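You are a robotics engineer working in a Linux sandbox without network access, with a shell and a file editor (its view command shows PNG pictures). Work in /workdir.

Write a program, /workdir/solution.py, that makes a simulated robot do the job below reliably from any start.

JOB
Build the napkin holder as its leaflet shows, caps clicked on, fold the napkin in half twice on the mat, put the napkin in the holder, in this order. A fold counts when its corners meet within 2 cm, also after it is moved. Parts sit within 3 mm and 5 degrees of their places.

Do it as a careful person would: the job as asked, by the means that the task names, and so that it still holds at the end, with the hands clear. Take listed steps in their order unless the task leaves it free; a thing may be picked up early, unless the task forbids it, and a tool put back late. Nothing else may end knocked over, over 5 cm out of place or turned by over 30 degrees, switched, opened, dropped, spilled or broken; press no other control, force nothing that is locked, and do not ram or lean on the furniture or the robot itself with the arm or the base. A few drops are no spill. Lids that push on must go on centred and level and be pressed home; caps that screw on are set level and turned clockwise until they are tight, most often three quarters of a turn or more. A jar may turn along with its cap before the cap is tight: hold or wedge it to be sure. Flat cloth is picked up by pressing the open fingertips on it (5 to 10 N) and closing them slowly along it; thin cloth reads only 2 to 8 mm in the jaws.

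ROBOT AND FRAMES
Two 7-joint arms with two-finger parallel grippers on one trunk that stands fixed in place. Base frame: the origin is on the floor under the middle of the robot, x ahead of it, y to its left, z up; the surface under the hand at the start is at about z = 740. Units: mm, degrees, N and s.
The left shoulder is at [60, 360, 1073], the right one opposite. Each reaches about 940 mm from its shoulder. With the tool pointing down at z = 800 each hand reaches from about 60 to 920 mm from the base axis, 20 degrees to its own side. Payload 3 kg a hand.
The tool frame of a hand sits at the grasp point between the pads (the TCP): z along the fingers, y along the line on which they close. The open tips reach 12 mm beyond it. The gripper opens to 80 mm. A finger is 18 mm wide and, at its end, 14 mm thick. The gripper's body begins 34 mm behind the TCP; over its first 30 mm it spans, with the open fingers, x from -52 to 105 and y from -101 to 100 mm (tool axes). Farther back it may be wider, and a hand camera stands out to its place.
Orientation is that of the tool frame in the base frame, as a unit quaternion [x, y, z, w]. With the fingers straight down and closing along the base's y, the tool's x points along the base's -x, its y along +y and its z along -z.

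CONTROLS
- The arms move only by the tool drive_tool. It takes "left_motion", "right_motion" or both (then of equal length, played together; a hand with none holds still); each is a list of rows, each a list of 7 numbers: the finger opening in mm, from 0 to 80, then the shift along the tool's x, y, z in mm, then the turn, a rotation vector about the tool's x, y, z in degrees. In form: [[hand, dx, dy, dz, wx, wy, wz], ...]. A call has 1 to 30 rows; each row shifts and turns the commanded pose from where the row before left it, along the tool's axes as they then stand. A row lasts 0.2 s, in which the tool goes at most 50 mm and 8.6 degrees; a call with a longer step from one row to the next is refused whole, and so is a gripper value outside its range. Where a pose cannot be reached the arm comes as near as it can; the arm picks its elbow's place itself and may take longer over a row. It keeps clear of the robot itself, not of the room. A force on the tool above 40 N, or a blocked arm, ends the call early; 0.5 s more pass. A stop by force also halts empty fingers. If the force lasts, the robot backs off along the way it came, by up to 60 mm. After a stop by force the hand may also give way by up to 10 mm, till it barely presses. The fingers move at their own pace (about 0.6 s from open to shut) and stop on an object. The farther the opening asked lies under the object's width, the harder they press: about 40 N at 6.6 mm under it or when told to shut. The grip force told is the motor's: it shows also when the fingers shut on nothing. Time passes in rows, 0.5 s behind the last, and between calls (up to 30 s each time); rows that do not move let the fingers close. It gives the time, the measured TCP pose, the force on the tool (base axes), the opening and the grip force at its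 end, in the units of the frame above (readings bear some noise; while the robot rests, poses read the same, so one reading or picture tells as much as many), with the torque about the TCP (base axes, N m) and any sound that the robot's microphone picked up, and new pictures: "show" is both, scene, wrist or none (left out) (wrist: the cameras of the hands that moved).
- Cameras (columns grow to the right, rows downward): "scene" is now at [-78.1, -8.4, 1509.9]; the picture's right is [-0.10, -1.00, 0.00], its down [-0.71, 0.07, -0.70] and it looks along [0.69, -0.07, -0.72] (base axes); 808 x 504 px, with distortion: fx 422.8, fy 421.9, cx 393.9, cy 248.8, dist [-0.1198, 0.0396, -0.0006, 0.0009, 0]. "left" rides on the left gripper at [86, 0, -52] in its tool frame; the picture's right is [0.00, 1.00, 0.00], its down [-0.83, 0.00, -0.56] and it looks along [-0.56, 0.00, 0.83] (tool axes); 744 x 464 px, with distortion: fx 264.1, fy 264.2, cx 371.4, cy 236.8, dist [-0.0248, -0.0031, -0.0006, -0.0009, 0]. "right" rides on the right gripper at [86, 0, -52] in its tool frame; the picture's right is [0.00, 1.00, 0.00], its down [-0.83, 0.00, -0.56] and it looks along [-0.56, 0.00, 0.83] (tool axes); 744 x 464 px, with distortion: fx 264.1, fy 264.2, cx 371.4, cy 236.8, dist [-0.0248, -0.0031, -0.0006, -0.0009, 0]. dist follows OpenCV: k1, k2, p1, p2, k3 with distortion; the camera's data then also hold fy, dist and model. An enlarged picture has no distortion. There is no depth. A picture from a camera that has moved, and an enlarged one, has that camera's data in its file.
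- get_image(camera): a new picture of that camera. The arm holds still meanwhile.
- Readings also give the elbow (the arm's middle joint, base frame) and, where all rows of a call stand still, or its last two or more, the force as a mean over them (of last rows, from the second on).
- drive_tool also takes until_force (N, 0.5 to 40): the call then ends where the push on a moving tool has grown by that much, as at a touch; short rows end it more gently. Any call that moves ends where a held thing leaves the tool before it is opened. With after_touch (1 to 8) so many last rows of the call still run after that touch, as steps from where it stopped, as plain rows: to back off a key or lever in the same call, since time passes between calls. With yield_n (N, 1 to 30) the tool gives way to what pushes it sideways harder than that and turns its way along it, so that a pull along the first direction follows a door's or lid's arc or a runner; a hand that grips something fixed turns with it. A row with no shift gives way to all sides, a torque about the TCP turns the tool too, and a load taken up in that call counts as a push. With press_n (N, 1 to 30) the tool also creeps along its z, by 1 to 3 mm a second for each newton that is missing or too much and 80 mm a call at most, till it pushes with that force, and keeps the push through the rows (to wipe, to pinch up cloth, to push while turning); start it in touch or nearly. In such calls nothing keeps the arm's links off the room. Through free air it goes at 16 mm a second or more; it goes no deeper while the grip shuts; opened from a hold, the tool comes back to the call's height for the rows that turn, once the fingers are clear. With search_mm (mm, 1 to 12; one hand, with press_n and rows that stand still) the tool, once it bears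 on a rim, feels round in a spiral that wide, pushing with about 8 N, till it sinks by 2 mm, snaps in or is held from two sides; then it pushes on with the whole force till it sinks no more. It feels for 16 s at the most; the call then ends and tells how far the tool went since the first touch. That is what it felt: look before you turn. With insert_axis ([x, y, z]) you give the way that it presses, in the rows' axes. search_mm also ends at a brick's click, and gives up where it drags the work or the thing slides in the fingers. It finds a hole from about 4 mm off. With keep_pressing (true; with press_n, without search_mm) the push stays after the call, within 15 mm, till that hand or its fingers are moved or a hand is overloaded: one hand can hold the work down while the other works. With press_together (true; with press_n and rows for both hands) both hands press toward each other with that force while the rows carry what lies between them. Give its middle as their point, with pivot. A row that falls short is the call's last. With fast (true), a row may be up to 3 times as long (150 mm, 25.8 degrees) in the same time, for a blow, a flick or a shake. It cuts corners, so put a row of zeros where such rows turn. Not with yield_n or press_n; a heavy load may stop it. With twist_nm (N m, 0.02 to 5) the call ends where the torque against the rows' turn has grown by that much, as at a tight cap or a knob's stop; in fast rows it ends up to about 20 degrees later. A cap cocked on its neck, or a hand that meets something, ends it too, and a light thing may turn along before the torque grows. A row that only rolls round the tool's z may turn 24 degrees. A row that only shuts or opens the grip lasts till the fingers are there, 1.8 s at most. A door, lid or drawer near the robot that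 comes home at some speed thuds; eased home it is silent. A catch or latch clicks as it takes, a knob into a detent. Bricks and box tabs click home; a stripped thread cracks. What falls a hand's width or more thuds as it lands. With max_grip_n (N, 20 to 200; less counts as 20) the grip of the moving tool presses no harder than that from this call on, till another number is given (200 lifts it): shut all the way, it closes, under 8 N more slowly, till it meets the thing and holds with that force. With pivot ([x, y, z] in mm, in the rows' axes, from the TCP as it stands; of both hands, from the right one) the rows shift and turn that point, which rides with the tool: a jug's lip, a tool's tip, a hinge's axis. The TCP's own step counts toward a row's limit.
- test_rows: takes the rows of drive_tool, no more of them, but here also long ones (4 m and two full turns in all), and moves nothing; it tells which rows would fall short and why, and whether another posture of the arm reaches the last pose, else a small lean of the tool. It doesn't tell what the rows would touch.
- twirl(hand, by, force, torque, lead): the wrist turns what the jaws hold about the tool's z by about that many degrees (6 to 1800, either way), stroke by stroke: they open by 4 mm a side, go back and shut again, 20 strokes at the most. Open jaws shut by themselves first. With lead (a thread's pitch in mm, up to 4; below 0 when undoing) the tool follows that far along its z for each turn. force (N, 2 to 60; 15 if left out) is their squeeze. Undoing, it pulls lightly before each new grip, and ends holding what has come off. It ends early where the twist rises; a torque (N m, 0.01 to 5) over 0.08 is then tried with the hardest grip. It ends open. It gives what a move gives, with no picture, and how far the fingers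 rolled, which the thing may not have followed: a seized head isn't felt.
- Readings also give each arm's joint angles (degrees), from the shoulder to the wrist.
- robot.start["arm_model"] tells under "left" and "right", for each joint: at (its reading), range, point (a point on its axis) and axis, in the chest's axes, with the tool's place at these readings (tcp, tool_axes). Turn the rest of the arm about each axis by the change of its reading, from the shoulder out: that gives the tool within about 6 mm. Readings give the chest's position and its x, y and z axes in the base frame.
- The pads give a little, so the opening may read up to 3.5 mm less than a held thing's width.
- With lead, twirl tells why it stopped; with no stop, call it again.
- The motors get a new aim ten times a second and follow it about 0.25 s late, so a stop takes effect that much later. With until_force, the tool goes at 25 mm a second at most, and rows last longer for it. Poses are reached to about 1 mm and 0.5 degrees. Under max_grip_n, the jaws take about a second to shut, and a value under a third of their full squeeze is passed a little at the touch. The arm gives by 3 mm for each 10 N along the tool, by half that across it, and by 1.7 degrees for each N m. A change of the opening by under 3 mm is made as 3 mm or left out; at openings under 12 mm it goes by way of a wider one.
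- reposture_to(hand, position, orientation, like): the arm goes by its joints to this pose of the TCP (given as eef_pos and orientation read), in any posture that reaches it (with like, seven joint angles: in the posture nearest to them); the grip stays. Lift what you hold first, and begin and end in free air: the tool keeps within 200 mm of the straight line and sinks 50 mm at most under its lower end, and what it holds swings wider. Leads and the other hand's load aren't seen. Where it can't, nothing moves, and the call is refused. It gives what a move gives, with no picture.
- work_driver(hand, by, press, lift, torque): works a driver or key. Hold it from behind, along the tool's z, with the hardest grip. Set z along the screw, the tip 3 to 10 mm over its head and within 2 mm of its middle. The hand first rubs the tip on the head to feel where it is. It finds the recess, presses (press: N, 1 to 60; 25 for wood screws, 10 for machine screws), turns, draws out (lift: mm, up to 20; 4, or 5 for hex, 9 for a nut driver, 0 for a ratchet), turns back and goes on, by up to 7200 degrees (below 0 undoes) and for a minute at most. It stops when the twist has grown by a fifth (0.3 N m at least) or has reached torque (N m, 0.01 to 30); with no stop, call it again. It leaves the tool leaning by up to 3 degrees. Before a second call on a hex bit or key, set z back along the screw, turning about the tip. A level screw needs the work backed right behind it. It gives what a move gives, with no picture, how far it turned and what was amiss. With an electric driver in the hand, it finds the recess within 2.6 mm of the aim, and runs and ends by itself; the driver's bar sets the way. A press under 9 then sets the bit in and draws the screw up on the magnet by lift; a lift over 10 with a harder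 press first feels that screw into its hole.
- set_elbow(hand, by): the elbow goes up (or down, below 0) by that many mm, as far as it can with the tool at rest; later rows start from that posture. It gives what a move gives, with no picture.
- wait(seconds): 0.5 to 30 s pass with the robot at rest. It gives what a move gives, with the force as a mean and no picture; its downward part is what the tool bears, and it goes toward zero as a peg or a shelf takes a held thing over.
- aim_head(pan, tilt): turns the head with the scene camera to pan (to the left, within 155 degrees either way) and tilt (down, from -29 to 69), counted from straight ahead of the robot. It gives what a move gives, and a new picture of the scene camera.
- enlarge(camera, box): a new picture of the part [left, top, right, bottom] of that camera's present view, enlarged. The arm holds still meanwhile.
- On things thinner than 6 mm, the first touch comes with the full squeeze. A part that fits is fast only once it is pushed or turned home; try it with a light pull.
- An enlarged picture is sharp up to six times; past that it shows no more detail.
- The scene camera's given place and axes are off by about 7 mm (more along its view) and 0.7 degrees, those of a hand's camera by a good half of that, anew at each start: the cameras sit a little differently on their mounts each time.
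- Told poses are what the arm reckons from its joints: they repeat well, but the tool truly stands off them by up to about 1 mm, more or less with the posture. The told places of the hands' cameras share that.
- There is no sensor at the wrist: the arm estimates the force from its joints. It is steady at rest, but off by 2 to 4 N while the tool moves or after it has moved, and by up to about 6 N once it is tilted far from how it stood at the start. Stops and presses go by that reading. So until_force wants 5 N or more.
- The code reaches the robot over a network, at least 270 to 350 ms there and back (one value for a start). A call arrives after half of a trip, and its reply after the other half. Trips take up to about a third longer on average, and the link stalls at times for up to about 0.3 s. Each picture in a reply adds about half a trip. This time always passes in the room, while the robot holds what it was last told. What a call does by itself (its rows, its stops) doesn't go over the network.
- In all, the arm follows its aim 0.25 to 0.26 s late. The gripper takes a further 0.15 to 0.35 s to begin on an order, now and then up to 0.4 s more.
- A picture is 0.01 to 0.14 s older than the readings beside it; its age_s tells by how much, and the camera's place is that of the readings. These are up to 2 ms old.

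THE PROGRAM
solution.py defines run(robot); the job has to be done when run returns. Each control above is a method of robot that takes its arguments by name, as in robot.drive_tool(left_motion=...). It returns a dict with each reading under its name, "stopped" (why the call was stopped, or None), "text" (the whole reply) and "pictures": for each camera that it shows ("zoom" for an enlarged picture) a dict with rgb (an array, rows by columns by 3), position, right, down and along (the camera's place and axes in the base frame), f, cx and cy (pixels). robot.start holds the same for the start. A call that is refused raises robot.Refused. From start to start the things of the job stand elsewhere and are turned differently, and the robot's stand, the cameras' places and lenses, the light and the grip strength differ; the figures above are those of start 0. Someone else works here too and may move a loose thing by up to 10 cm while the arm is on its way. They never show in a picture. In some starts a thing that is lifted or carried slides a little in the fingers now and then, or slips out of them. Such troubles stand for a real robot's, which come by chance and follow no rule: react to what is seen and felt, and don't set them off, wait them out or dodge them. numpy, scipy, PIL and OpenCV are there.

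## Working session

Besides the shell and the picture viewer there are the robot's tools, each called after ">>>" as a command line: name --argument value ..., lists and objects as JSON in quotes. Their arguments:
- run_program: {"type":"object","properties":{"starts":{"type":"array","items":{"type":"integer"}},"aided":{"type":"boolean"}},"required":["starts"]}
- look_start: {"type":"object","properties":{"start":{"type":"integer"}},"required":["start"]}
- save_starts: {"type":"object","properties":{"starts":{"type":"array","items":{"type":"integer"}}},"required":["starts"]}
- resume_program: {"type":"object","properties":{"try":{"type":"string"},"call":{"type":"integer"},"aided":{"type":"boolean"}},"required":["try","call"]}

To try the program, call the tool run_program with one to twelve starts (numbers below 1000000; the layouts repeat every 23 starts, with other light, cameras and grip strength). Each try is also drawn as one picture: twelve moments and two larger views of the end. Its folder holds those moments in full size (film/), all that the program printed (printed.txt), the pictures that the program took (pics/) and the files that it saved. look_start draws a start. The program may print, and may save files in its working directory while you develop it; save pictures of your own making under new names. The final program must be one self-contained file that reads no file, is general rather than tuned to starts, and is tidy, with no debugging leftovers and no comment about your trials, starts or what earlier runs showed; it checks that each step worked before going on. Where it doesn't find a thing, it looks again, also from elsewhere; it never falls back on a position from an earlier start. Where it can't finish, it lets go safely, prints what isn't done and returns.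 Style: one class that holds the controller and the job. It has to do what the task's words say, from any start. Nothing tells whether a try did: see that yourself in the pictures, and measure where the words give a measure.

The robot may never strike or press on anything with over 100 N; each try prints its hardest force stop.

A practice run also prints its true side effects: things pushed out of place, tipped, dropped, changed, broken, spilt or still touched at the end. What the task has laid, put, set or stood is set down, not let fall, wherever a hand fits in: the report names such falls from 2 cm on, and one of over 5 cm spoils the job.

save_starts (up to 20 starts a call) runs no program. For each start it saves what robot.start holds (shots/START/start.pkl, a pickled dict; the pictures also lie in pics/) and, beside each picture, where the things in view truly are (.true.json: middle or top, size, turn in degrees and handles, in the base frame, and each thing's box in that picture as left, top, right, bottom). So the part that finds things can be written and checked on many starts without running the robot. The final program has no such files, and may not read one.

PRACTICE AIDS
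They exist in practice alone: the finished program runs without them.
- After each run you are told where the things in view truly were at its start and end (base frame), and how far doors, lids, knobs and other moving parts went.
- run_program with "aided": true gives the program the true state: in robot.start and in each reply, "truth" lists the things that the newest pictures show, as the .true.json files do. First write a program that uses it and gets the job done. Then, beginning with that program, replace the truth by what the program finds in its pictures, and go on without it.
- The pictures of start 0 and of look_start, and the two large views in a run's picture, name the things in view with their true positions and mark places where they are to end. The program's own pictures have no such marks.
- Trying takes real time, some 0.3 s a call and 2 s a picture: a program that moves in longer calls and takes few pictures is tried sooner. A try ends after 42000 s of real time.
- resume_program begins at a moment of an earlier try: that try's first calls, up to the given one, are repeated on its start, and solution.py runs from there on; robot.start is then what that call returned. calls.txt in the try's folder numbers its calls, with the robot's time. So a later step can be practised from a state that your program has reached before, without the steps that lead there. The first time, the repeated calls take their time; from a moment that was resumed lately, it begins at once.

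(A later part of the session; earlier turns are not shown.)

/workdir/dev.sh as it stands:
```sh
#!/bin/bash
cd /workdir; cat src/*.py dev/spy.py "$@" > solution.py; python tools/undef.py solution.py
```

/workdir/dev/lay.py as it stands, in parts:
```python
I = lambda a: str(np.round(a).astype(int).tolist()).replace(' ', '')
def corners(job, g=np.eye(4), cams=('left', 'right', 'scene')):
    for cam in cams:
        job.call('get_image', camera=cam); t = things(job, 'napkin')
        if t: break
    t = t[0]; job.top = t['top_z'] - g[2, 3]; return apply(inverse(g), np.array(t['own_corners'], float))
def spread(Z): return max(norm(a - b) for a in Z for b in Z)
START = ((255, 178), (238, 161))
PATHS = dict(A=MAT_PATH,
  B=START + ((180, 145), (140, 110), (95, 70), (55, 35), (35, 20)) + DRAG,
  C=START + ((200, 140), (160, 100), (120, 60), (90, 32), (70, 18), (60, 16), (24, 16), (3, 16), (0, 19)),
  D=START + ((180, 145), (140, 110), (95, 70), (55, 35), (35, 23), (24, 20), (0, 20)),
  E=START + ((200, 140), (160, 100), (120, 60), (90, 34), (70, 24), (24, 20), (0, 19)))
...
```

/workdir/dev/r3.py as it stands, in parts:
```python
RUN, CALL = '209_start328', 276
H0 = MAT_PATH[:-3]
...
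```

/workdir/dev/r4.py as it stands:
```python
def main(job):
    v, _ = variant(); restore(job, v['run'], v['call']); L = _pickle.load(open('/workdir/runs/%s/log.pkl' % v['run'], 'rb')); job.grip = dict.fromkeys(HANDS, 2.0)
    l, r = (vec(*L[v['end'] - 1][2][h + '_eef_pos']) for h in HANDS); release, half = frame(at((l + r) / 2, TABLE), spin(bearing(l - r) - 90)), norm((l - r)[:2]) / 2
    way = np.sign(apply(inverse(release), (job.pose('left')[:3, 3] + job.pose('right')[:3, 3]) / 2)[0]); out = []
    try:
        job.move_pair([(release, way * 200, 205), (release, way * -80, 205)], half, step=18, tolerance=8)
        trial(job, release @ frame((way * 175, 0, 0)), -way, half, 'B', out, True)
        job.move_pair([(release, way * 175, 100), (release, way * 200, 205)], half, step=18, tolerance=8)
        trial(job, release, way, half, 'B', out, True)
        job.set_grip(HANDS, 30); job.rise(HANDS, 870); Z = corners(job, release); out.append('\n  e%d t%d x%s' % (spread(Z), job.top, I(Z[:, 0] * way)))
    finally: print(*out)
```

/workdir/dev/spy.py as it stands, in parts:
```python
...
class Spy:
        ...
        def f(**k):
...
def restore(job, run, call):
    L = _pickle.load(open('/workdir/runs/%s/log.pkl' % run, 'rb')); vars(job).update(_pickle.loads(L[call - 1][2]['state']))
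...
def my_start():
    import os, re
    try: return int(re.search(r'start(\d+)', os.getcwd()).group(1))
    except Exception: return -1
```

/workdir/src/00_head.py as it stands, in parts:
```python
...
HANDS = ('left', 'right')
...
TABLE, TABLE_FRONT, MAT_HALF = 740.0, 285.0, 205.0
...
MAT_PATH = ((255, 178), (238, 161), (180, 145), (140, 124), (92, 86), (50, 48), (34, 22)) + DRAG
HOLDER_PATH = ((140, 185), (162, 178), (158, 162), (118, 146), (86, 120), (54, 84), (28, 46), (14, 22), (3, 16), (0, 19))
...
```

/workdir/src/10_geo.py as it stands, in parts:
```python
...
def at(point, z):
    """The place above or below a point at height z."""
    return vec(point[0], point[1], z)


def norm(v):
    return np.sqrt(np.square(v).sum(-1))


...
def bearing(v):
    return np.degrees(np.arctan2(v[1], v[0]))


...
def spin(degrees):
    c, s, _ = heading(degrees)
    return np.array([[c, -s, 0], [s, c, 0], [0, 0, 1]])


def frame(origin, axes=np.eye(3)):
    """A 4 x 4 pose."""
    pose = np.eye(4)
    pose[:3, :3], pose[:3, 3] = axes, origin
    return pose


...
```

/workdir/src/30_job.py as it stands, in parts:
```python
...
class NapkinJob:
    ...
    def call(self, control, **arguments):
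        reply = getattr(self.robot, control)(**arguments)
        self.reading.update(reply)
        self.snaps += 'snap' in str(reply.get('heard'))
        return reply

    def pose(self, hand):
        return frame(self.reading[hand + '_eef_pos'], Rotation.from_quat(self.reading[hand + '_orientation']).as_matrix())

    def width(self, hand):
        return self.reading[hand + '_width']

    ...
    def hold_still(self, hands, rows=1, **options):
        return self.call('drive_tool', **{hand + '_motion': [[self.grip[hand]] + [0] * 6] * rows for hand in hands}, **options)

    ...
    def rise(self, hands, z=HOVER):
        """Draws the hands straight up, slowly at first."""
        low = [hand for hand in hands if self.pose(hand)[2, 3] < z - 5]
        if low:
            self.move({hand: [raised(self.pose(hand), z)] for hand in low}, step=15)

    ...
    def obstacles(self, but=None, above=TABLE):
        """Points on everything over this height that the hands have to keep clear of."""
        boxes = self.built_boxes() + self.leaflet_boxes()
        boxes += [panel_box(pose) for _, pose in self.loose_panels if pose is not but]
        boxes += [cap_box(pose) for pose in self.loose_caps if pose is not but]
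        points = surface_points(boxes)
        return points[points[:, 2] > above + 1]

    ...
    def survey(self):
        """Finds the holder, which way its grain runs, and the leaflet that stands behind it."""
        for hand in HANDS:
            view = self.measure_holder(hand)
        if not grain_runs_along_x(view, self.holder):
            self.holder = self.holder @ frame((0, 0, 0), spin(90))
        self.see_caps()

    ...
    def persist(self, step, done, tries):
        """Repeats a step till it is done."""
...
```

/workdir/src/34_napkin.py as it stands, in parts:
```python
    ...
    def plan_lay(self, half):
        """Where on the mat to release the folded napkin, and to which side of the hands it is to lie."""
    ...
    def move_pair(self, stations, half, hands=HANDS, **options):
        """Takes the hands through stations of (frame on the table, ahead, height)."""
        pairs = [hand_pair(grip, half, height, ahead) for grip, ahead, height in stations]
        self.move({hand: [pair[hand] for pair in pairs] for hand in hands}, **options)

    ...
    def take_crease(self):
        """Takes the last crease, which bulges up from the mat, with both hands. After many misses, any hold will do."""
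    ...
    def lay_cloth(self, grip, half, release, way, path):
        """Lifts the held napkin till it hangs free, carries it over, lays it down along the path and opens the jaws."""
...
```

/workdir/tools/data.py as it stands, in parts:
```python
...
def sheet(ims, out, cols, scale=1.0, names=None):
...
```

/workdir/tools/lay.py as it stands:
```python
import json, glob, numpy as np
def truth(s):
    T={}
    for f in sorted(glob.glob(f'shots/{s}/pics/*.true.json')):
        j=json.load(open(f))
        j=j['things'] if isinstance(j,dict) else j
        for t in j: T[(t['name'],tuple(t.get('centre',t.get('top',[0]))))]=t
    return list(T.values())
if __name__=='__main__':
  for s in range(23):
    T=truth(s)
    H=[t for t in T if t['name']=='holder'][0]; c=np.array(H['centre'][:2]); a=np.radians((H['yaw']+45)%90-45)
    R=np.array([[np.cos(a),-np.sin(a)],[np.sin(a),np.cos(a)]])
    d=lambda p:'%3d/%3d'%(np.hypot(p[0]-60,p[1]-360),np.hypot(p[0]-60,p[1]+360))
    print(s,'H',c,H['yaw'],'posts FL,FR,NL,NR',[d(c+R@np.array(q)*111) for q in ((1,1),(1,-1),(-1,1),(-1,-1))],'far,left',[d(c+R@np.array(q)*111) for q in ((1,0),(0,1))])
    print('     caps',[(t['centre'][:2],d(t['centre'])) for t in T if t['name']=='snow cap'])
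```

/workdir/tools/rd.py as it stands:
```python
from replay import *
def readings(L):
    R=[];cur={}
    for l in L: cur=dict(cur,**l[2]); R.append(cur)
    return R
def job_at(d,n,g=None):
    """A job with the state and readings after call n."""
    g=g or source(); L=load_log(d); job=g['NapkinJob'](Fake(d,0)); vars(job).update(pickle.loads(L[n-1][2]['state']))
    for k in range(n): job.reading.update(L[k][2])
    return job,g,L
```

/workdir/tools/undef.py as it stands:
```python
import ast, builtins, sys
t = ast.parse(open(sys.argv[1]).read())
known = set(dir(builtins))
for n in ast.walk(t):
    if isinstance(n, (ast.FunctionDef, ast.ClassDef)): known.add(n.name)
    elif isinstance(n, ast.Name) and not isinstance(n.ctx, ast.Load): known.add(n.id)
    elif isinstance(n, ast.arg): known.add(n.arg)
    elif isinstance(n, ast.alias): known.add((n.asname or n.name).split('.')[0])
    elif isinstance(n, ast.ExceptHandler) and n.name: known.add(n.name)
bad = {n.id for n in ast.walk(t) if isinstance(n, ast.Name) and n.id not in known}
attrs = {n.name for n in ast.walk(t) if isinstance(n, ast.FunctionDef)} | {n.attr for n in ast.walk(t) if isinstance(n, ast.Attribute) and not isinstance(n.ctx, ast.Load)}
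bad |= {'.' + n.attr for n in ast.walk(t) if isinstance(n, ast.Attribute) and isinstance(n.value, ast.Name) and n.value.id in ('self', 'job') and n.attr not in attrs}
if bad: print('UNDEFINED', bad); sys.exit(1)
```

>>> resume_program --try "runs/209_start328" --call 276 --aided true

```text
start 328: the program ran to its end; ended at 761 s after 61 calls; force stops 0; side effects: none; picture: runs/210_start328/film.png
truly, at the start (base frame, mm): holder middle [620.0, -95.0, 768.0], turned -79.0 degrees; snowflake panel middle [640.0, -294.0, 764.0], turned 8.0 degrees; lettered panel middle [645.0, -330.0, 764.0], turned 8.0 degrees; snowflake panel middle [650.0, -365.0, 764.0], turned 8.0 degrees; lettered panel middle [654.0, -401.0, 764.0], turned 8.0 degrees; snow cap middle [802.0, 19.0, 750.0], turned 141.0 degrees; snow cap middle [805.0, -55.0, 750.0], turned -75.0 degrees; snow cap middle [803.0, -266.0, 750.0], turned 5.0 degrees; snow cap middle [802.0, -130.0, 750.0], turned -2.0 degrees; napkin middle [712.0, 323.0, 741.0], its own corners [[501.0, 430.0, 741.0], [603.0, 113.0, 741.0], [921.0, 222.0, 741.0], [823.0, 525.0, 741.0]], 98% lying open; mat top [710.0, 260.0, 740.0], turned 90.0 degrees; holder top [620.0, -95.0, 748.0], turned 101.0 degrees; panel rest middle [647.0, -348.0, 748.0], turned -82.0 degrees; long snowflake arm middle [585.0, -472.0, 746.0], turned -3.0 degrees; long snowflake arm middle [735.0, -472.0, 746.0], turned 3.0 degrees; long snowflake arm middle [585.0, -538.0, 746.0], turned 1.0 degrees
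truly, at the end (base frame, mm): holder middle [617.0, -105.0, 768.0], turned -80.0 degrees; snowflake panel middle [636.0, -214.0, 768.0], turned 10.0 degrees; lettered panel middle [508.0, -124.0, 768.0], turned 100.0 degrees; snowflake panel middle [597.0, 3.0, 768.0], turned 10.0 degrees; lettered panel middle [725.0, -85.0, 768.0], turned 100.0 degrees; snow cap middle [489.0, -16.0, 798.0], turned 135.0 degrees; snow cap middle [528.0, -233.0, 798.0], turned 45.0 degrees; snow cap middle [744.0, -194.0, 798.0], turned -2.0 degrees; napkin middle [569.0, 211.0, 741.0], its own corners [[696.0, 345.0, 742.0], [385.0, 232.0, 742.0], [388.0, 230.0, 741.0], [694.0, 339.0, 741.0]], 52% lying open; mat top [710.0, 260.0, 740.0], turned 90.0 degrees; holder top [617.0, -105.0, 748.0], turned 100.0 degrees

  A H[176,176,177,177] x[94,-159,-156,94] e330 x[94,-159,-156,94] w1.1 F0 z758 w1.4 F0 z759 
  F H[176,176,177,177] x[94,-159,-156,94] e330 x[94,-159,-156,94] w1.1 F0 z759 w1.4 F0 z759 
  G H[176,176,177,177] x[94,-159,-156,94] e330 x[94,-159,-156,94] w1.1 F0 z758 w1.4 F0 z760 
  J H[176,176,177,177] x[94,-159,-156,94] e330 x[94,-159,-156,94] w1.1 F0 z760 w1.4 F0 z759 
  K H[176,176,177,177] x[94,-159,-156,94] e330 x[94,-159,-156,94] w1.1 F0 z759 w1.4 F0 z758 
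  A H[176,176,177,177] x[94,-159,-156,94] e330 x[94,-159,-156,94] w1.1 F0 z759 w1.4 F0 z760 
 open e330 x[94,-159,-156,94] up e330 x[94,-159,-156,94]
calls 61 time 760
```

```bash
cd /workdir; sed -n '/^#295 /,/^#298 /p' runs/209_start328/spy.txt | cut -c1-170; sed -i "s/'209_start328', 276/'209_start328', 296/" dev/r3.py; ./dev.sh dev/lay.py dev/r3.py
```

```text
#295 g>move_pair  r [593.7, 146.5, 757.7] w30.1 F[0, 0, 0]
#296 pinch_two_layers>clamp  r [593.4, 146.6, 758.2] w2.5 F[0, 0, 0]
#297 g>move_pair  r [593.9, 146.3, 775.5] w2.5 F[-1, 0, -2]
#298 g>move_pair  l [545.0, 276.7, 944.6] w4.1 F[1, 1, -1] r [594.4, 146.0, 944.4] w2.5 F[1, 0, 0]
```

>>> resume_program --try "runs/209_start328" --call 296 --aided true

```text
start 328: the program ran to its end; ended at 805 s after 61 calls; force stops 0; side effects: none; picture: runs/211_start328/film.png
truly, at the start (base frame, mm): holder middle [620.0, -95.0, 768.0], turned -79.0 degrees; snowflake panel middle [640.0, -294.0, 764.0], turned 8.0 degrees; lettered panel middle [645.0, -330.0, 764.0], turned 8.0 degrees; snowflake panel middle [650.0, -365.0, 764.0], turned 8.0 degrees; lettered panel middle [654.0, -401.0, 764.0], turned 8.0 degrees; snow cap middle [802.0, 19.0, 750.0], turned 141.0 degrees; snow cap middle [805.0, -55.0, 750.0], turned -75.0 degrees; snow cap middle [803.0, -266.0, 750.0], turned 5.0 degrees; snow cap middle [802.0, -130.0, 750.0], turned -2.0 degrees; napkin middle [712.0, 323.0, 741.0], its own corners [[501.0, 430.0, 741.0], [603.0, 113.0, 741.0], [921.0, 222.0, 741.0], [823.0, 525.0, 741.0]], 98% lying open; mat top [710.0, 260.0, 740.0], turned 90.0 degrees; holder top [620.0, -95.0, 748.0], turned 101.0 degrees; panel rest middle [647.0, -348.0, 748.0], turned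 -82.0 degrees; long snowflake arm middle [585.0, -472.0, 746.0], turned -3.0 degrees; long snowflake arm middle [735.0, -472.0, 746.0], turned 3.0 degrees; long snowflake arm middle [585.0, -538.0, 746.0], turned 1.0 degrees
truly, at the end (base frame, mm): holder middle [617.0, -105.0, 768.0], turned -80.0 degrees; snowflake panel middle [636.0, -214.0, 768.0], turned 10.0 degrees; lettered panel middle [508.0, -124.0, 768.0], turned 100.0 degrees; snowflake panel middle [597.0, 3.0, 768.0], turned 10.0 degrees; lettered panel middle [725.0, -85.0, 768.0], turned 100.0 degrees; snow cap middle [489.0, -16.0, 798.0], turned 135.0 degrees; snow cap middle [528.0, -233.0, 798.0], turned 45.0 degrees; snow cap middle [744.0, -194.0, 798.0], turned -2.0 degrees; napkin middle [620.0, 194.0, 742.0], its own corners [[726.0, 241.0, 743.0], [713.0, 248.0, 741.0], [723.0, 243.0, 741.0], [719.0, 239.0, 742.0]], 26% lying open; mat top [710.0, 260.0, 740.0], turned 90.0 degrees; holder top [617.0, -105.0, 748.0], turned 100.0 degrees

  A H[164,164,168,165] x[184,169,178,178] e18 x[151,133,144,145] w4.0 F0 z758 w3.8 F0 z759 
  F H[165,161,166,161] x[179,166,174,173] e14 x[154,140,147,147] w4.2 F3 z760 w3.7 F0 z759 
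  G H[165,162,167,162] x[204,191,201,199] e12 x[152,140,150,147] w4.2 F1 z757 w3.7 F0 z758 
  J H[165,166,167,163] x[190,179,187,185] e11 x[154,142,151,148] w4.0 F0 z759 w3.7 F1 z758 
  K H[158,157,159,155] x[168,145,161,161] e22 x[154,132,149,147] w4.0 F0 z760 w3.7 F1 z758 
  A H[165,164,166,163] x[187,172,183,181] e13 x[153,140,151,149] w4.0 F0 z759 w3.7 F1 z759 
 open e14 x[155,140,151,149] up e14 x[155,140,151,149]
calls 61 time 804
```

```bash
cd /workdir/tools; cat zs.py; ls ../runs/211_start328/pics | grep zoom | grep png
```

```text
from rd import *
import sys
d=rundir(sys.argv[1]); cols=int(sys.argv[2]); w=int(sys.argv[3]); fs=sorted(glob.glob(d+'/pics/*zoom*.png'))
if len(sys.argv)>4: fs=[fs[int(i)] for i in sys.argv[4].split(',')]
ims=[np.array(Image.open(f).convert('RGB')) for f in fs]
sheet([cv2.resize(i,(w,w*i.shape[0]//i.shape[1]),interpolation=cv2.INTER_AREA) for i in ims],'/workdir/v/a.png',cols,1.0,list(range(len(ims))))
print(len(fs))
356_zoom.png
407_zoom.png
410_zoom.png
```

```bash
cd /workdir/tools; python zs.py /workdir/runs/211_start328 3 420
```

```text
3
```

View /workdir/v/a.png

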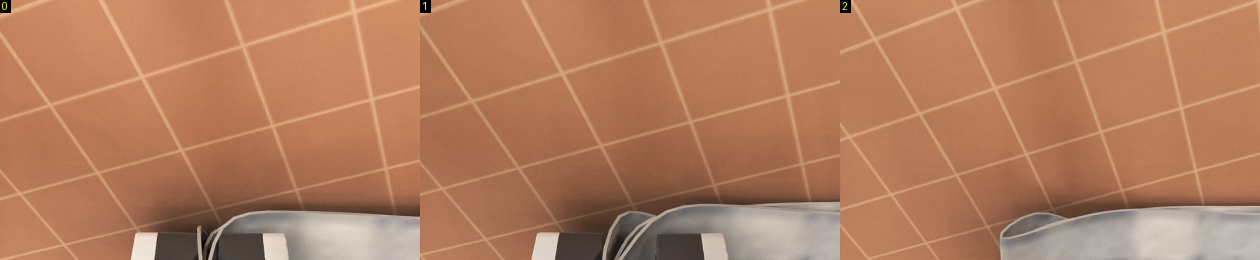

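```bash
cd /workdir; cat > dev/r3.py <<'E'
RUN, CALL = '209_start328', 296
H0 = MAT_PATH[:-3]
S = lambda P, d: tuple((a + d, z) for a, z in P)
PATHS.update(G=S(H0, 25) + ((49, 16), (24, 16), (3, 16), (0, 19)),
             J=S(H0, 25) + ((49, 16), (36, 16), (24, 30), (10, 18), (3, 16), (0, 19)),
             L=S(H0, 25) + ((49, 19), (24, 19), (0, 19)),
             M=H0 + ((24, 14), (3, 14), (0, 19)),
             N=START + ((180, 145), (140, 124), (100, 80), (70, 40), (60, 22), (24, 16), (3, 16), (0, 19)),
             K=HOLDER_PATH)
def quick(job, release, way, half, name):
    st = [(release, way * a, z) for a, z in PATHS[name]]
    job.move_pair([(release, st[0][1], 205), st[0]], half, step=18, tolerance=6); job.hold_still(HANDS, 3)
    k = next(i for i, s in enumerate(st) if abs(s[1]) <= 25)
    job.move_pair(st[1:k], half, step=12, tolerance=8); job.move_pair(st[k:], half, step=6, tolerance=8); Z = corners(job, release)
    job.move_pair([(release, 40 * way, 80), (release, 120 * way, 205)], half, step=15, tolerance=6)
    return 'e%d%s' % (spread(Z), I(Z[:, 0] * way - 150))
def main(job):
    restore(job, RUN, CALL); job.grip = dict.fromkeys(HANDS, 2.0); out = {}
    l, r = (at(job.pose(h)[:3, 3], TABLE) for h in HANDS); grip, half = frame((l + r) / 2, spin(bearing(l - r) - 90)), norm(l - r) / 2
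    release, way = job.plan_lay(half)
    job.move_pair([(grip, 0, 110), (grip, 0, 205)], half, step=15, tolerance=6)
    for name in 'AGJLNK' * 3 + 'MM': out.setdefault(name, []).append(quick(job, release, way, half, name))
    for n, o in out.items(): print(n, *o)
    print(job.width('left'), job.width('right'))
E
./dev.sh dev/lay.py dev/r3.py
```

```text
(no output)
```

>>> resume_program --try "runs/209_start328" --call 296 --aided true

```text
start 328: the program ran to its end; ended at 1044 s after 121 calls; force stops 0; side effects: plaid napkin is still touched; picture: runs/212_start328/film.png
truly, at the start (base frame, mm): holder middle [620.0, -95.0, 768.0], turned -79.0 degrees; snowflake panel middle [640.0, -294.0, 764.0], turned 8.0 degrees; lettered panel middle [645.0, -330.0, 764.0], turned 8.0 degrees; snowflake panel middle [650.0, -365.0, 764.0], turned 8.0 degrees; lettered panel middle [654.0, -401.0, 764.0], turned 8.0 degrees; snow cap middle [802.0, 19.0, 750.0], turned 141.0 degrees; snow cap middle [805.0, -55.0, 750.0], turned -75.0 degrees; snow cap middle [803.0, -266.0, 750.0], turned 5.0 degrees; snow cap middle [802.0, -130.0, 750.0], turned -2.0 degrees; napkin middle [712.0, 323.0, 741.0], its own corners [[501.0, 430.0, 741.0], [603.0, 113.0, 741.0], [921.0, 222.0, 741.0], [823.0, 525.0, 741.0]], 98% lying open; mat top [710.0, 260.0, 740.0], turned 90.0 degrees; holder top [620.0, -95.0, 748.0], turned 101.0 degrees; panel rest middle [647.0, -348.0, 748.0], turned -82.0 degrees; long snowflake arm middle [585.0, -472.0, 746.0], turned -3.0 degrees; long snowflake arm middle [735.0, -472.0, 746.0], turned 3.0 degrees; long snowflake arm middle [585.0, -538.0, 746.0], turned 1.0 degrees
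truly, at the end (base frame, mm): holder middle [617.0, -105.0, 768.0], turned -80.0 degrees; snowflake panel middle [636.0, -214.0, 768.0], turned 10.0 degrees; lettered panel middle [508.0, -124.0, 768.0], turned 100.0 degrees; snowflake panel middle [597.0, 3.0, 768.0], turned 10.0 degrees; lettered panel middle [725.0, -85.0, 768.0], turned 100.0 degrees; snow cap middle [705.0, 23.0, 799.0], turned -149.0 degrees; snow cap middle [489.0, -16.0, 798.0], turned 135.0 degrees; snow cap middle [528.0, -233.0, 798.0], turned 45.0 degrees; snow cap middle [744.0, -194.0, 798.0], turned -2.0 degrees; napkin middle [665.0, 178.0, 859.0], its own corners [[685.0, 254.0, 780.0], [680.0, 257.0, 780.0], [684.0, 260.0, 781.0], [684.0, 252.0, 784.0]], 5% lying open; mat top [710.0, 260.0, 740.0], turned 90.0 degrees; holder top [617.0, -105.0, 748.0], turned 100.0 degrees; napkin holder leaflet middle [944.0, -134.0, 873.0], turned -89.0 degrees
A e17[3,-14,-3,-3] e9[4,-5,1,-1] e8[3,-5,0,-1]
G e15[4,-11,0,-3] e8[3,-5,0,-1] e9[4,-5,0,-1]
J e10[3,-7,0,-1] e8[3,-5,0,-1] e9[3,-6,0,-2]
L e10[4,-6,1,-1] e8[4,-5,0,-1] e8[4,-5,1,0]
N e9[4,-5,0,-1] e7[3,-3,0,-2] e8[3,-4,1,-1]
K e12[2,-10,0,-2] e14[4,-10,1,-1] e11[4,-7,0,-1]
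M e8[3,-5,0,-1] e7[3,-5,0,-1]
3.9 3.6
calls 121 time 1043
```

```bash
cd /workdir; python - <<'E'
s=open('dev/r3.py').read()
s=s.replace("def quick(","""K0 = HOLDER_PATH[:5]
PATHS.update(P=K0 + ((56, 80), (32, 40), (22, 22), (16, 16), (3, 16), (0, 19)),
             Q=K0 + ((56, 80), (32, 40), (22, 22), (16, 16), (-7, 16), (-10, 19)),
             R=K0 + ((52, 84), (22, 46), (6, 22), (0, 19)),
             T=HOLDER_PATH[:3] + ((124, 146), (96, 120), (64, 80), (38, 40), (24, 22), (16, 16), (3, 16), (0, 19)))
def quick(""").replace("'AGJLNK' * 3 + 'MM'","'NN' + 'KPQRT' * 4")
open('dev/r3.py','w').write(s)
E
./dev.sh dev/lay.py dev/r3.py
```

```text
(no output)
```

>>> resume_program --try "runs/209_start328" --call 296 --aided true

```text
start 328: the program ran to its end; ended at 1039 s after 133 calls; force stops 0; side effects: plaid napkin is still touched; picture: runs/213_start328/film.png
truly, at the start (base frame, mm): holder middle [620.0, -95.0, 768.0], turned -79.0 degrees; snowflake panel middle [640.0, -294.0, 764.0], turned 8.0 degrees; lettered panel middle [645.0, -330.0, 764.0], turned 8.0 degrees; snowflake panel middle [650.0, -365.0, 764.0], turned 8.0 degrees; lettered panel middle [654.0, -401.0, 764.0], turned 8.0 degrees; snow cap middle [802.0, 19.0, 750.0], turned 141.0 degrees; snow cap middle [805.0, -55.0, 750.0], turned -75.0 degrees; snow cap middle [803.0, -266.0, 750.0], turned 5.0 degrees; snow cap middle [802.0, -130.0, 750.0], turned -2.0 degrees; napkin middle [712.0, 323.0, 741.0], its own corners [[501.0, 430.0, 741.0], [603.0, 113.0, 741.0], [921.0, 222.0, 741.0], [823.0, 525.0, 741.0]], 98% lying open; mat top [710.0, 260.0, 740.0], turned 90.0 degrees; holder top [620.0, -95.0, 748.0], turned 101.0 degrees; panel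 rest middle [647.0, -348.0, 748.0], turned -82.0 degrees; long snowflake arm middle [585.0, -472.0, 746.0], turned -3.0 degrees; long snowflake arm middle [735.0, -472.0, 746.0], turned 3.0 degrees; long snowflake arm middle [585.0, -538.0, 746.0], turned 1.0 degrees
truly, at the end (base frame, mm): holder middle [617.0, -105.0, 768.0], turned -80.0 degrees; snowflake panel middle [636.0, -214.0, 768.0], turned 10.0 degrees; lettered panel middle [508.0, -124.0, 768.0], turned 100.0 degrees; snowflake panel middle [597.0, 3.0, 768.0], turned 10.0 degrees; lettered panel middle [725.0, -85.0, 768.0], turned 100.0 degrees; snow cap middle [705.0, 23.0, 799.0], turned -149.0 degrees; snow cap middle [489.0, -16.0, 798.0], turned 135.0 degrees; snow cap middle [528.0, -233.0, 798.0], turned 45.0 degrees; snow cap middle [744.0, -194.0, 798.0], turned -2.0 degrees; napkin middle [666.0, 176.0, 861.0], its own corners [[698.0, 248.0, 780.0], [681.0, 248.0, 786.0], [695.0, 254.0, 780.0], [694.0, 246.0, 782.0]], 5% lying open; mat top [710.0, 260.0, 740.0], turned 90.0 degrees; holder top [617.0, -105.0, 748.0], turned 100.0 degrees; napkin holder leaflet middle [944.0, -134.0, 873.0], turned -89.0 degrees
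N e20[1,-18,-6,-5] e20[0,-19,-8,-7]
K e21[3,-18,-5,-5] e24[3,-21,-3,-3] e28[4,-25,-1,-3] e26[4,-23,1,-1]
P e23[3,-21,-6,-5] e27[2,-25,-5,-4] e30[4,-27,-4,-6] e28[3,-25,-1,-2]
Q e26[-7,-34,-15,-14] e28[-7,-35,-14,-13] e28[-8,-37,-13,-13] e31[-6,-38,-11,-12]
R e23[2,-21,-4,-3] e23[3,-20,-3,-3] e23[3,-20,-2,-2] e25[3,-22,-3,-2]
T e28[3,-26,-5,-5] e35[4,-31,-2,-3] e30[4,-26,-3,-3] e29[3,-26,-2,-2]
3.9 3.7
calls 133 time 1039
```

```bash
cd /workdir/tools; cat > t5.py <<'E'
from rd import *
ims=[]
for d,ks in (('/workdir/runs/213_start328',(0,11)),('/workdir/runs/212_start328',(0,10))):
    fs=sorted(glob.glob(d+'/pics/*left.png'),key=lambda f:int(f.split('/')[-1].split('_')[0]))
    fs=[f for f in fs if int(f.split('/')[-1].split('_')[0])>340]
    for k in ks:
        im=np.array(Image.open(fs[k]).convert('RGB'))[250:400,320:744]; ims.append(cv2.resize(im,None,fx=1.6,fy=1.6,interpolation=cv2.INTER_CUBIC))
sheet(ims,'/workdir/v/a.png',2,1.0,list(range(4)))
E
python t5.py
```

```text
(no output)
```

View /workdir/v/a.png

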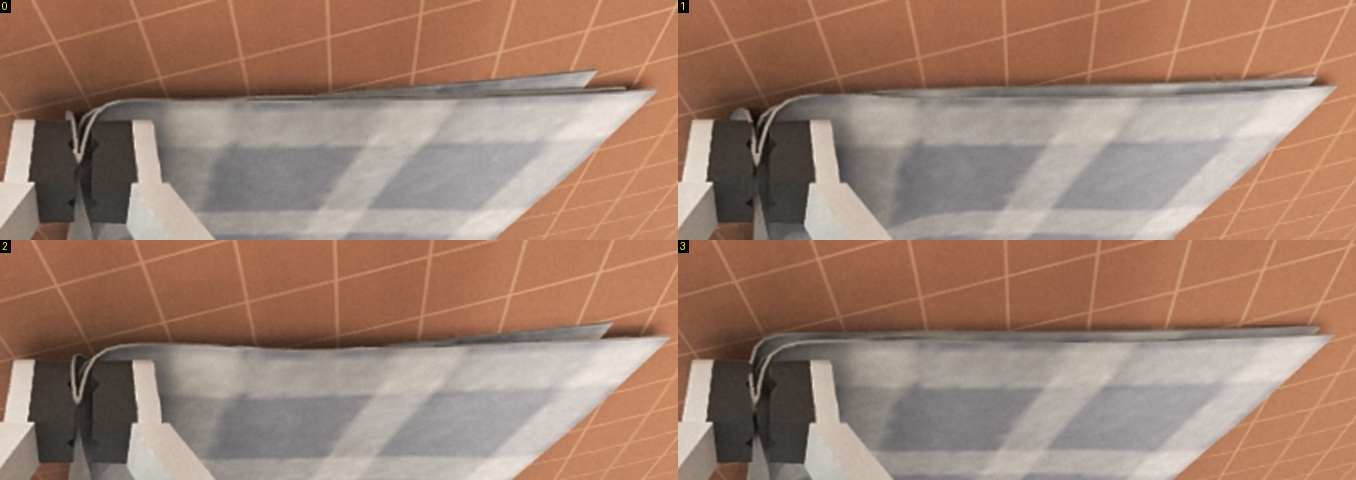

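```bash
cd /workdir; python - <<'E'
s=open('dev/r3.py').read()
s=s.replace("def quick(","""PATHS.update(U=START + ((180, 145), (145, 124), (108, 86), (80, 50), (64, 31), (20, 19), (0, 19)),
             W=K0 + ((56, 84), (36, 48), (27, 30), (0, 19)))
def quick(""").replace("'NN' + 'KPQRT' * 4","'UUUWWWKKWW'")
open('dev/r3.py','w').write(s)
E
./dev.sh dev/lay.py dev/r3.py
```

```text
(no output)
```

>>> resume_program --try "runs/209_start328" --call 296 --aided true

```text
start 328: the program ran to its end; ended at 843 s after 61 calls; force stops 0; side effects: plaid napkin is still touched; picture: runs/214_start328/film.png
truly, at the start (base frame, mm): holder middle [620.0, -95.0, 768.0], turned -79.0 degrees; snowflake panel middle [640.0, -294.0, 764.0], turned 8.0 degrees; lettered panel middle [645.0, -330.0, 764.0], turned 8.0 degrees; snowflake panel middle [650.0, -365.0, 764.0], turned 8.0 degrees; lettered panel middle [654.0, -401.0, 764.0], turned 8.0 degrees; snow cap middle [802.0, 19.0, 750.0], turned 141.0 degrees; snow cap middle [805.0, -55.0, 750.0], turned -75.0 degrees; snow cap middle [803.0, -266.0, 750.0], turned 5.0 degrees; snow cap middle [802.0, -130.0, 750.0], turned -2.0 degrees; napkin middle [712.0, 323.0, 741.0], its own corners [[501.0, 430.0, 741.0], [603.0, 113.0, 741.0], [921.0, 222.0, 741.0], [823.0, 525.0, 741.0]], 98% lying open; mat top [710.0, 260.0, 740.0], turned 90.0 degrees; holder top [620.0, -95.0, 748.0], turned 101.0 degrees; panel rest middle [647.0, -348.0, 748.0], turned -82.0 degrees; long snowflake arm middle [585.0, -472.0, 746.0], turned -3.0 degrees; long snowflake arm middle [735.0, -472.0, 746.0], turned 3.0 degrees; long snowflake arm middle [585.0, -538.0, 746.0], turned 1.0 degrees
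truly, at the end (base frame, mm): holder middle [617.0, -105.0, 768.0], turned -80.0 degrees; snowflake panel middle [636.0, -214.0, 768.0], turned 10.0 degrees; lettered panel middle [508.0, -124.0, 768.0], turned 100.0 degrees; snowflake panel middle [597.0, 3.0, 768.0], turned 10.0 degrees; lettered panel middle [725.0, -85.0, 768.0], turned 100.0 degrees; snow cap middle [705.0, 23.0, 799.0], turned -149.0 degrees; snow cap middle [489.0, -16.0, 798.0], turned 135.0 degrees; snow cap middle [528.0, -233.0, 798.0], turned 45.0 degrees; snow cap middle [744.0, -194.0, 798.0], turned -2.0 degrees; napkin middle [664.0, 176.0, 859.0], its own corners [[689.0, 249.0, 778.0], [672.0, 252.0, 783.0], [684.0, 254.0, 775.0], [686.0, 248.0, 780.0]], 5% lying open; mat top [710.0, 260.0, 740.0], turned 90.0 degrees; holder top [617.0, -105.0, 748.0], turned 100.0 degrees; napkin holder leaflet middle [944.0, -134.0, 873.0], turned -89.0 degrees
U e18[3,-15,-5,-3] e18[1,-17,-7,-5] e18[1,-16,-7,-5]
W e22[4,-18,-3,-3] e23[3,-20,-3,-3] e25[4,-21,-1,-2] e30[4,-26,-2,-2] e31[4,-27,-1,-2]
K e26[3,-23,-2,-2] e27[3,-24,-2,-3]
4.0 3.7
calls 61 time 843
```

```bash
cd /workdir; python - <<'E'
s=open('dev/r3.py').read()
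a=s.index("    for name in 'UUU")
s=s[:a]+"""    def hang(h):
        job.move_pair([(release, 150, 205)], h, step=18, tolerance=6); job.hold_still(HANDS, 5); Z = corners(job, release)
        print('half%+d' % (h - half), 'x', I(Z[:, 0] - 150), 'y', I(Z[:, 1]), 'H', I(205 - Z[:, 2]), 'F', [I(job.reading[k + '_contact_force']) for k in HANDS], job.width('left'), job.width('right'))
        job.call('enlarge', camera='left', box=[302, 100, 442, 380])
    for d in (0, -3, 0, 3): hang(half + d)
    for name in 'AAKK': print(name, quick(job, release, way, half + 3, name))
    hang(half + 3)
"""
open('dev/r4.py','w').write(s)
E
./dev.sh dev/lay.py dev/r4.py
```

```text
(no output)
```

>>> resume_program --try "runs/209_start328" --call 296 --aided true

```text
start 328: the program ran to its end; ended at 770 s after 45 calls; force stops 0; side effects: plaid napkin is still touched; picture: runs/215_start328/film.png
truly, at the start (base frame, mm): holder middle [620.0, -95.0, 768.0], turned -79.0 degrees; snowflake panel middle [640.0, -294.0, 764.0], turned 8.0 degrees; lettered panel middle [645.0, -330.0, 764.0], turned 8.0 degrees; snowflake panel middle [650.0, -365.0, 764.0], turned 8.0 degrees; lettered panel middle [654.0, -401.0, 764.0], turned 8.0 degrees; snow cap middle [802.0, 19.0, 750.0], turned 141.0 degrees; snow cap middle [805.0, -55.0, 750.0], turned -75.0 degrees; snow cap middle [803.0, -266.0, 750.0], turned 5.0 degrees; snow cap middle [802.0, -130.0, 750.0], turned -2.0 degrees; napkin middle [712.0, 323.0, 741.0], its own corners [[501.0, 430.0, 741.0], [603.0, 113.0, 741.0], [921.0, 222.0, 741.0], [823.0, 525.0, 741.0]], 98% lying open; mat top [710.0, 260.0, 740.0], turned 90.0 degrees; holder top [620.0, -95.0, 748.0], turned 101.0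 degrees; panel rest middle [647.0, -348.0, 748.0], turned -82.0 degrees; long snowflake arm middle [585.0, -472.0, 746.0], turned -3.0 degrees; long snowflake arm middle [735.0, -472.0, 746.0], turned 3.0 degrees; long snowflake arm middle [585.0, -538.0, 746.0], turned 1.0 degrees
truly, at the end (base frame, mm): holder middle [617.0, -105.0, 768.0], turned -80.0 degrees; snowflake panel middle [636.0, -214.0, 768.0], turned 10.0 degrees; lettered panel middle [508.0, -124.0, 768.0], turned 100.0 degrees; snowflake panel middle [597.0, 3.0, 768.0], turned 10.0 degrees; lettered panel middle [725.0, -85.0, 768.0], turned 100.0 degrees; snow cap middle [705.0, 23.0, 799.0], turned -149.0 degrees; snow cap middle [489.0, -16.0, 798.0], turned 135.0 degrees; snow cap middle [528.0, -233.0, 798.0], turned 45.0 degrees; snow cap middle [744.0, -194.0, 798.0], turned -2.0 degrees; napkin middle [695.0, 166.0, 860.0], its own corners [[727.0, 240.0, 781.0], [711.0, 242.0, 784.0], [722.0, 242.0, 779.0], [723.0, 238.0, 784.0]], 5% lying open; mat top [710.0, 260.0, 740.0], turned 90.0 degrees; holder top [617.0, -105.0, 748.0], turned 100.0 degrees; napkin holder leaflet middle [944.0, -134.0, 873.0], turned -89.0 degrees
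half+0 x [2,-3,-2,0] y [76,80,76,73] H [164,164,168,164] F ['[1,-1,-1]', '[0,0,-1]'] 4.0 2.5
half-3 x [4,-3,1,3] y [76,79,77,73] H [165,164,168,164] F ['[2,1,0]', '[0,-1,0]'] 4.0 2.5
half+0 x [3,-2,-1,1] y [77,80,76,74] H [164,164,168,165] F ['[1,0,1]', '[0,0,0]'] 4.0 2.5
half+3 x [4,-2,-1,1] y [79,80,75,72] H [164,164,168,165] F ['[0,-2,-1]', '[1,2,-1]'] 4.0 2.5
A e13[2,-11,-3,-3]
A e12[2,-9,-2,-3]
K e22[3,-19,-2,-3]
K e21[3,-18,-1,-2]
half+3 x [5,-2,0,2] y [79,77,78,75] H [164,161,166,162] F ['[-1,-4,0]', '[2,4,2]'] 3.9 3.7
calls 45 time 769
```

```bash
cd /workdir/tools; python zs.py /workdir/runs/215_start328 3 330 0,3,4
```

```text
3
```

View /workdir/v/a.png

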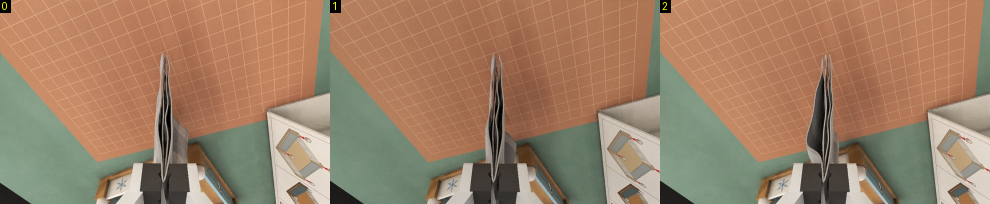

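```bash
cd /workdir; cat dev/s3.py
```

```text
def main(job):
    watch2(job); s = my_start(); closed = (9.0, 15.0)[(s // 23) % 2]; globals()['GATHERING'] = (-3.0, closed); job.dev.append('c%d' % closed)
    job.survey(); obstacles = job.obstacles
    def obs(*a, **k):
        keep = job.seated, job.capped; job.seated = job.capped = {0, 1, 2, 3}
        r = obstacles(*a, **k); job.seated, job.capped = keep; return r
    job.obstacles = obs
    try:
        job.persist(job.fold, lambda: job.folds == 2, 8)
        def again():
            grip, half = job.take_crease(); release, way = job.plan_lay(half)
            job.lay_cloth(grip, half, release, way, HOLDER_PATH); job.rise(HANDS, 870); Z = corners(job, release); job.stowed = True
            job.dev.append('RELAID[%d] e%d t%d x%s' % (way, spread(Z), job.top, I(Z[:, 0] * way)))
        job.persist(again, lambda: job.stowed, 2)
    except Trouble: pass
    finally: open('summary.txt', 'w').write(' '.join(x for x in job.dev if x).replace(', ', ','))
```

```bash
cd /workdir; cat > dev/s4.py <<'E'
def main(job):
    s = my_start(); out = []; job.survey(); obstacles = job.obstacles
    def obs(*a, **k):
        keep = job.seated, job.capped; job.seated = job.capped = {0, 1, 2, 3}
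        r = obstacles(*a, **k); job.seated, job.capped = keep; return r
    job.obstacles = obs; lay = job.lay_cloth; T = [0]
    def lay2(grip, half, release, way, path):
        w = '%.1f,%d' % (job.width('left'), job.reading['left_finger_force'])
        lay(grip, half + T[0], release, way, path); job.rise(HANDS, 870)
        if job.folds: Z = corners(job, release); out.append('t%d(%s) e%d%s' % (T[0], w, spread(Z), I(Z[:, 0] * way - 150)))
    job.lay_cloth = lay2
    try:
        job.persist(job.fold, lambda: job.folds == 1, 8); T[0] = 3
        job.persist(job.fold, lambda: job.folds == 2, 8)
        for T[0] in (3, 0, 3, 0, 3, 0)[s % 2:][:4]:
            n = len(out)
            def again(): grip, half = job.take_crease(); job.lay_cloth(grip, half, *job.plan_lay(half), HOLDER_PATH)
            job.persist(again, lambda: len(out) > n, 2)
    except Trouble: pass
    finally: open('summary.txt', 'w').write(' '.join(out))
E
./dev.sh dev/lay.py dev/s4.py
```

```text
(no output)
```

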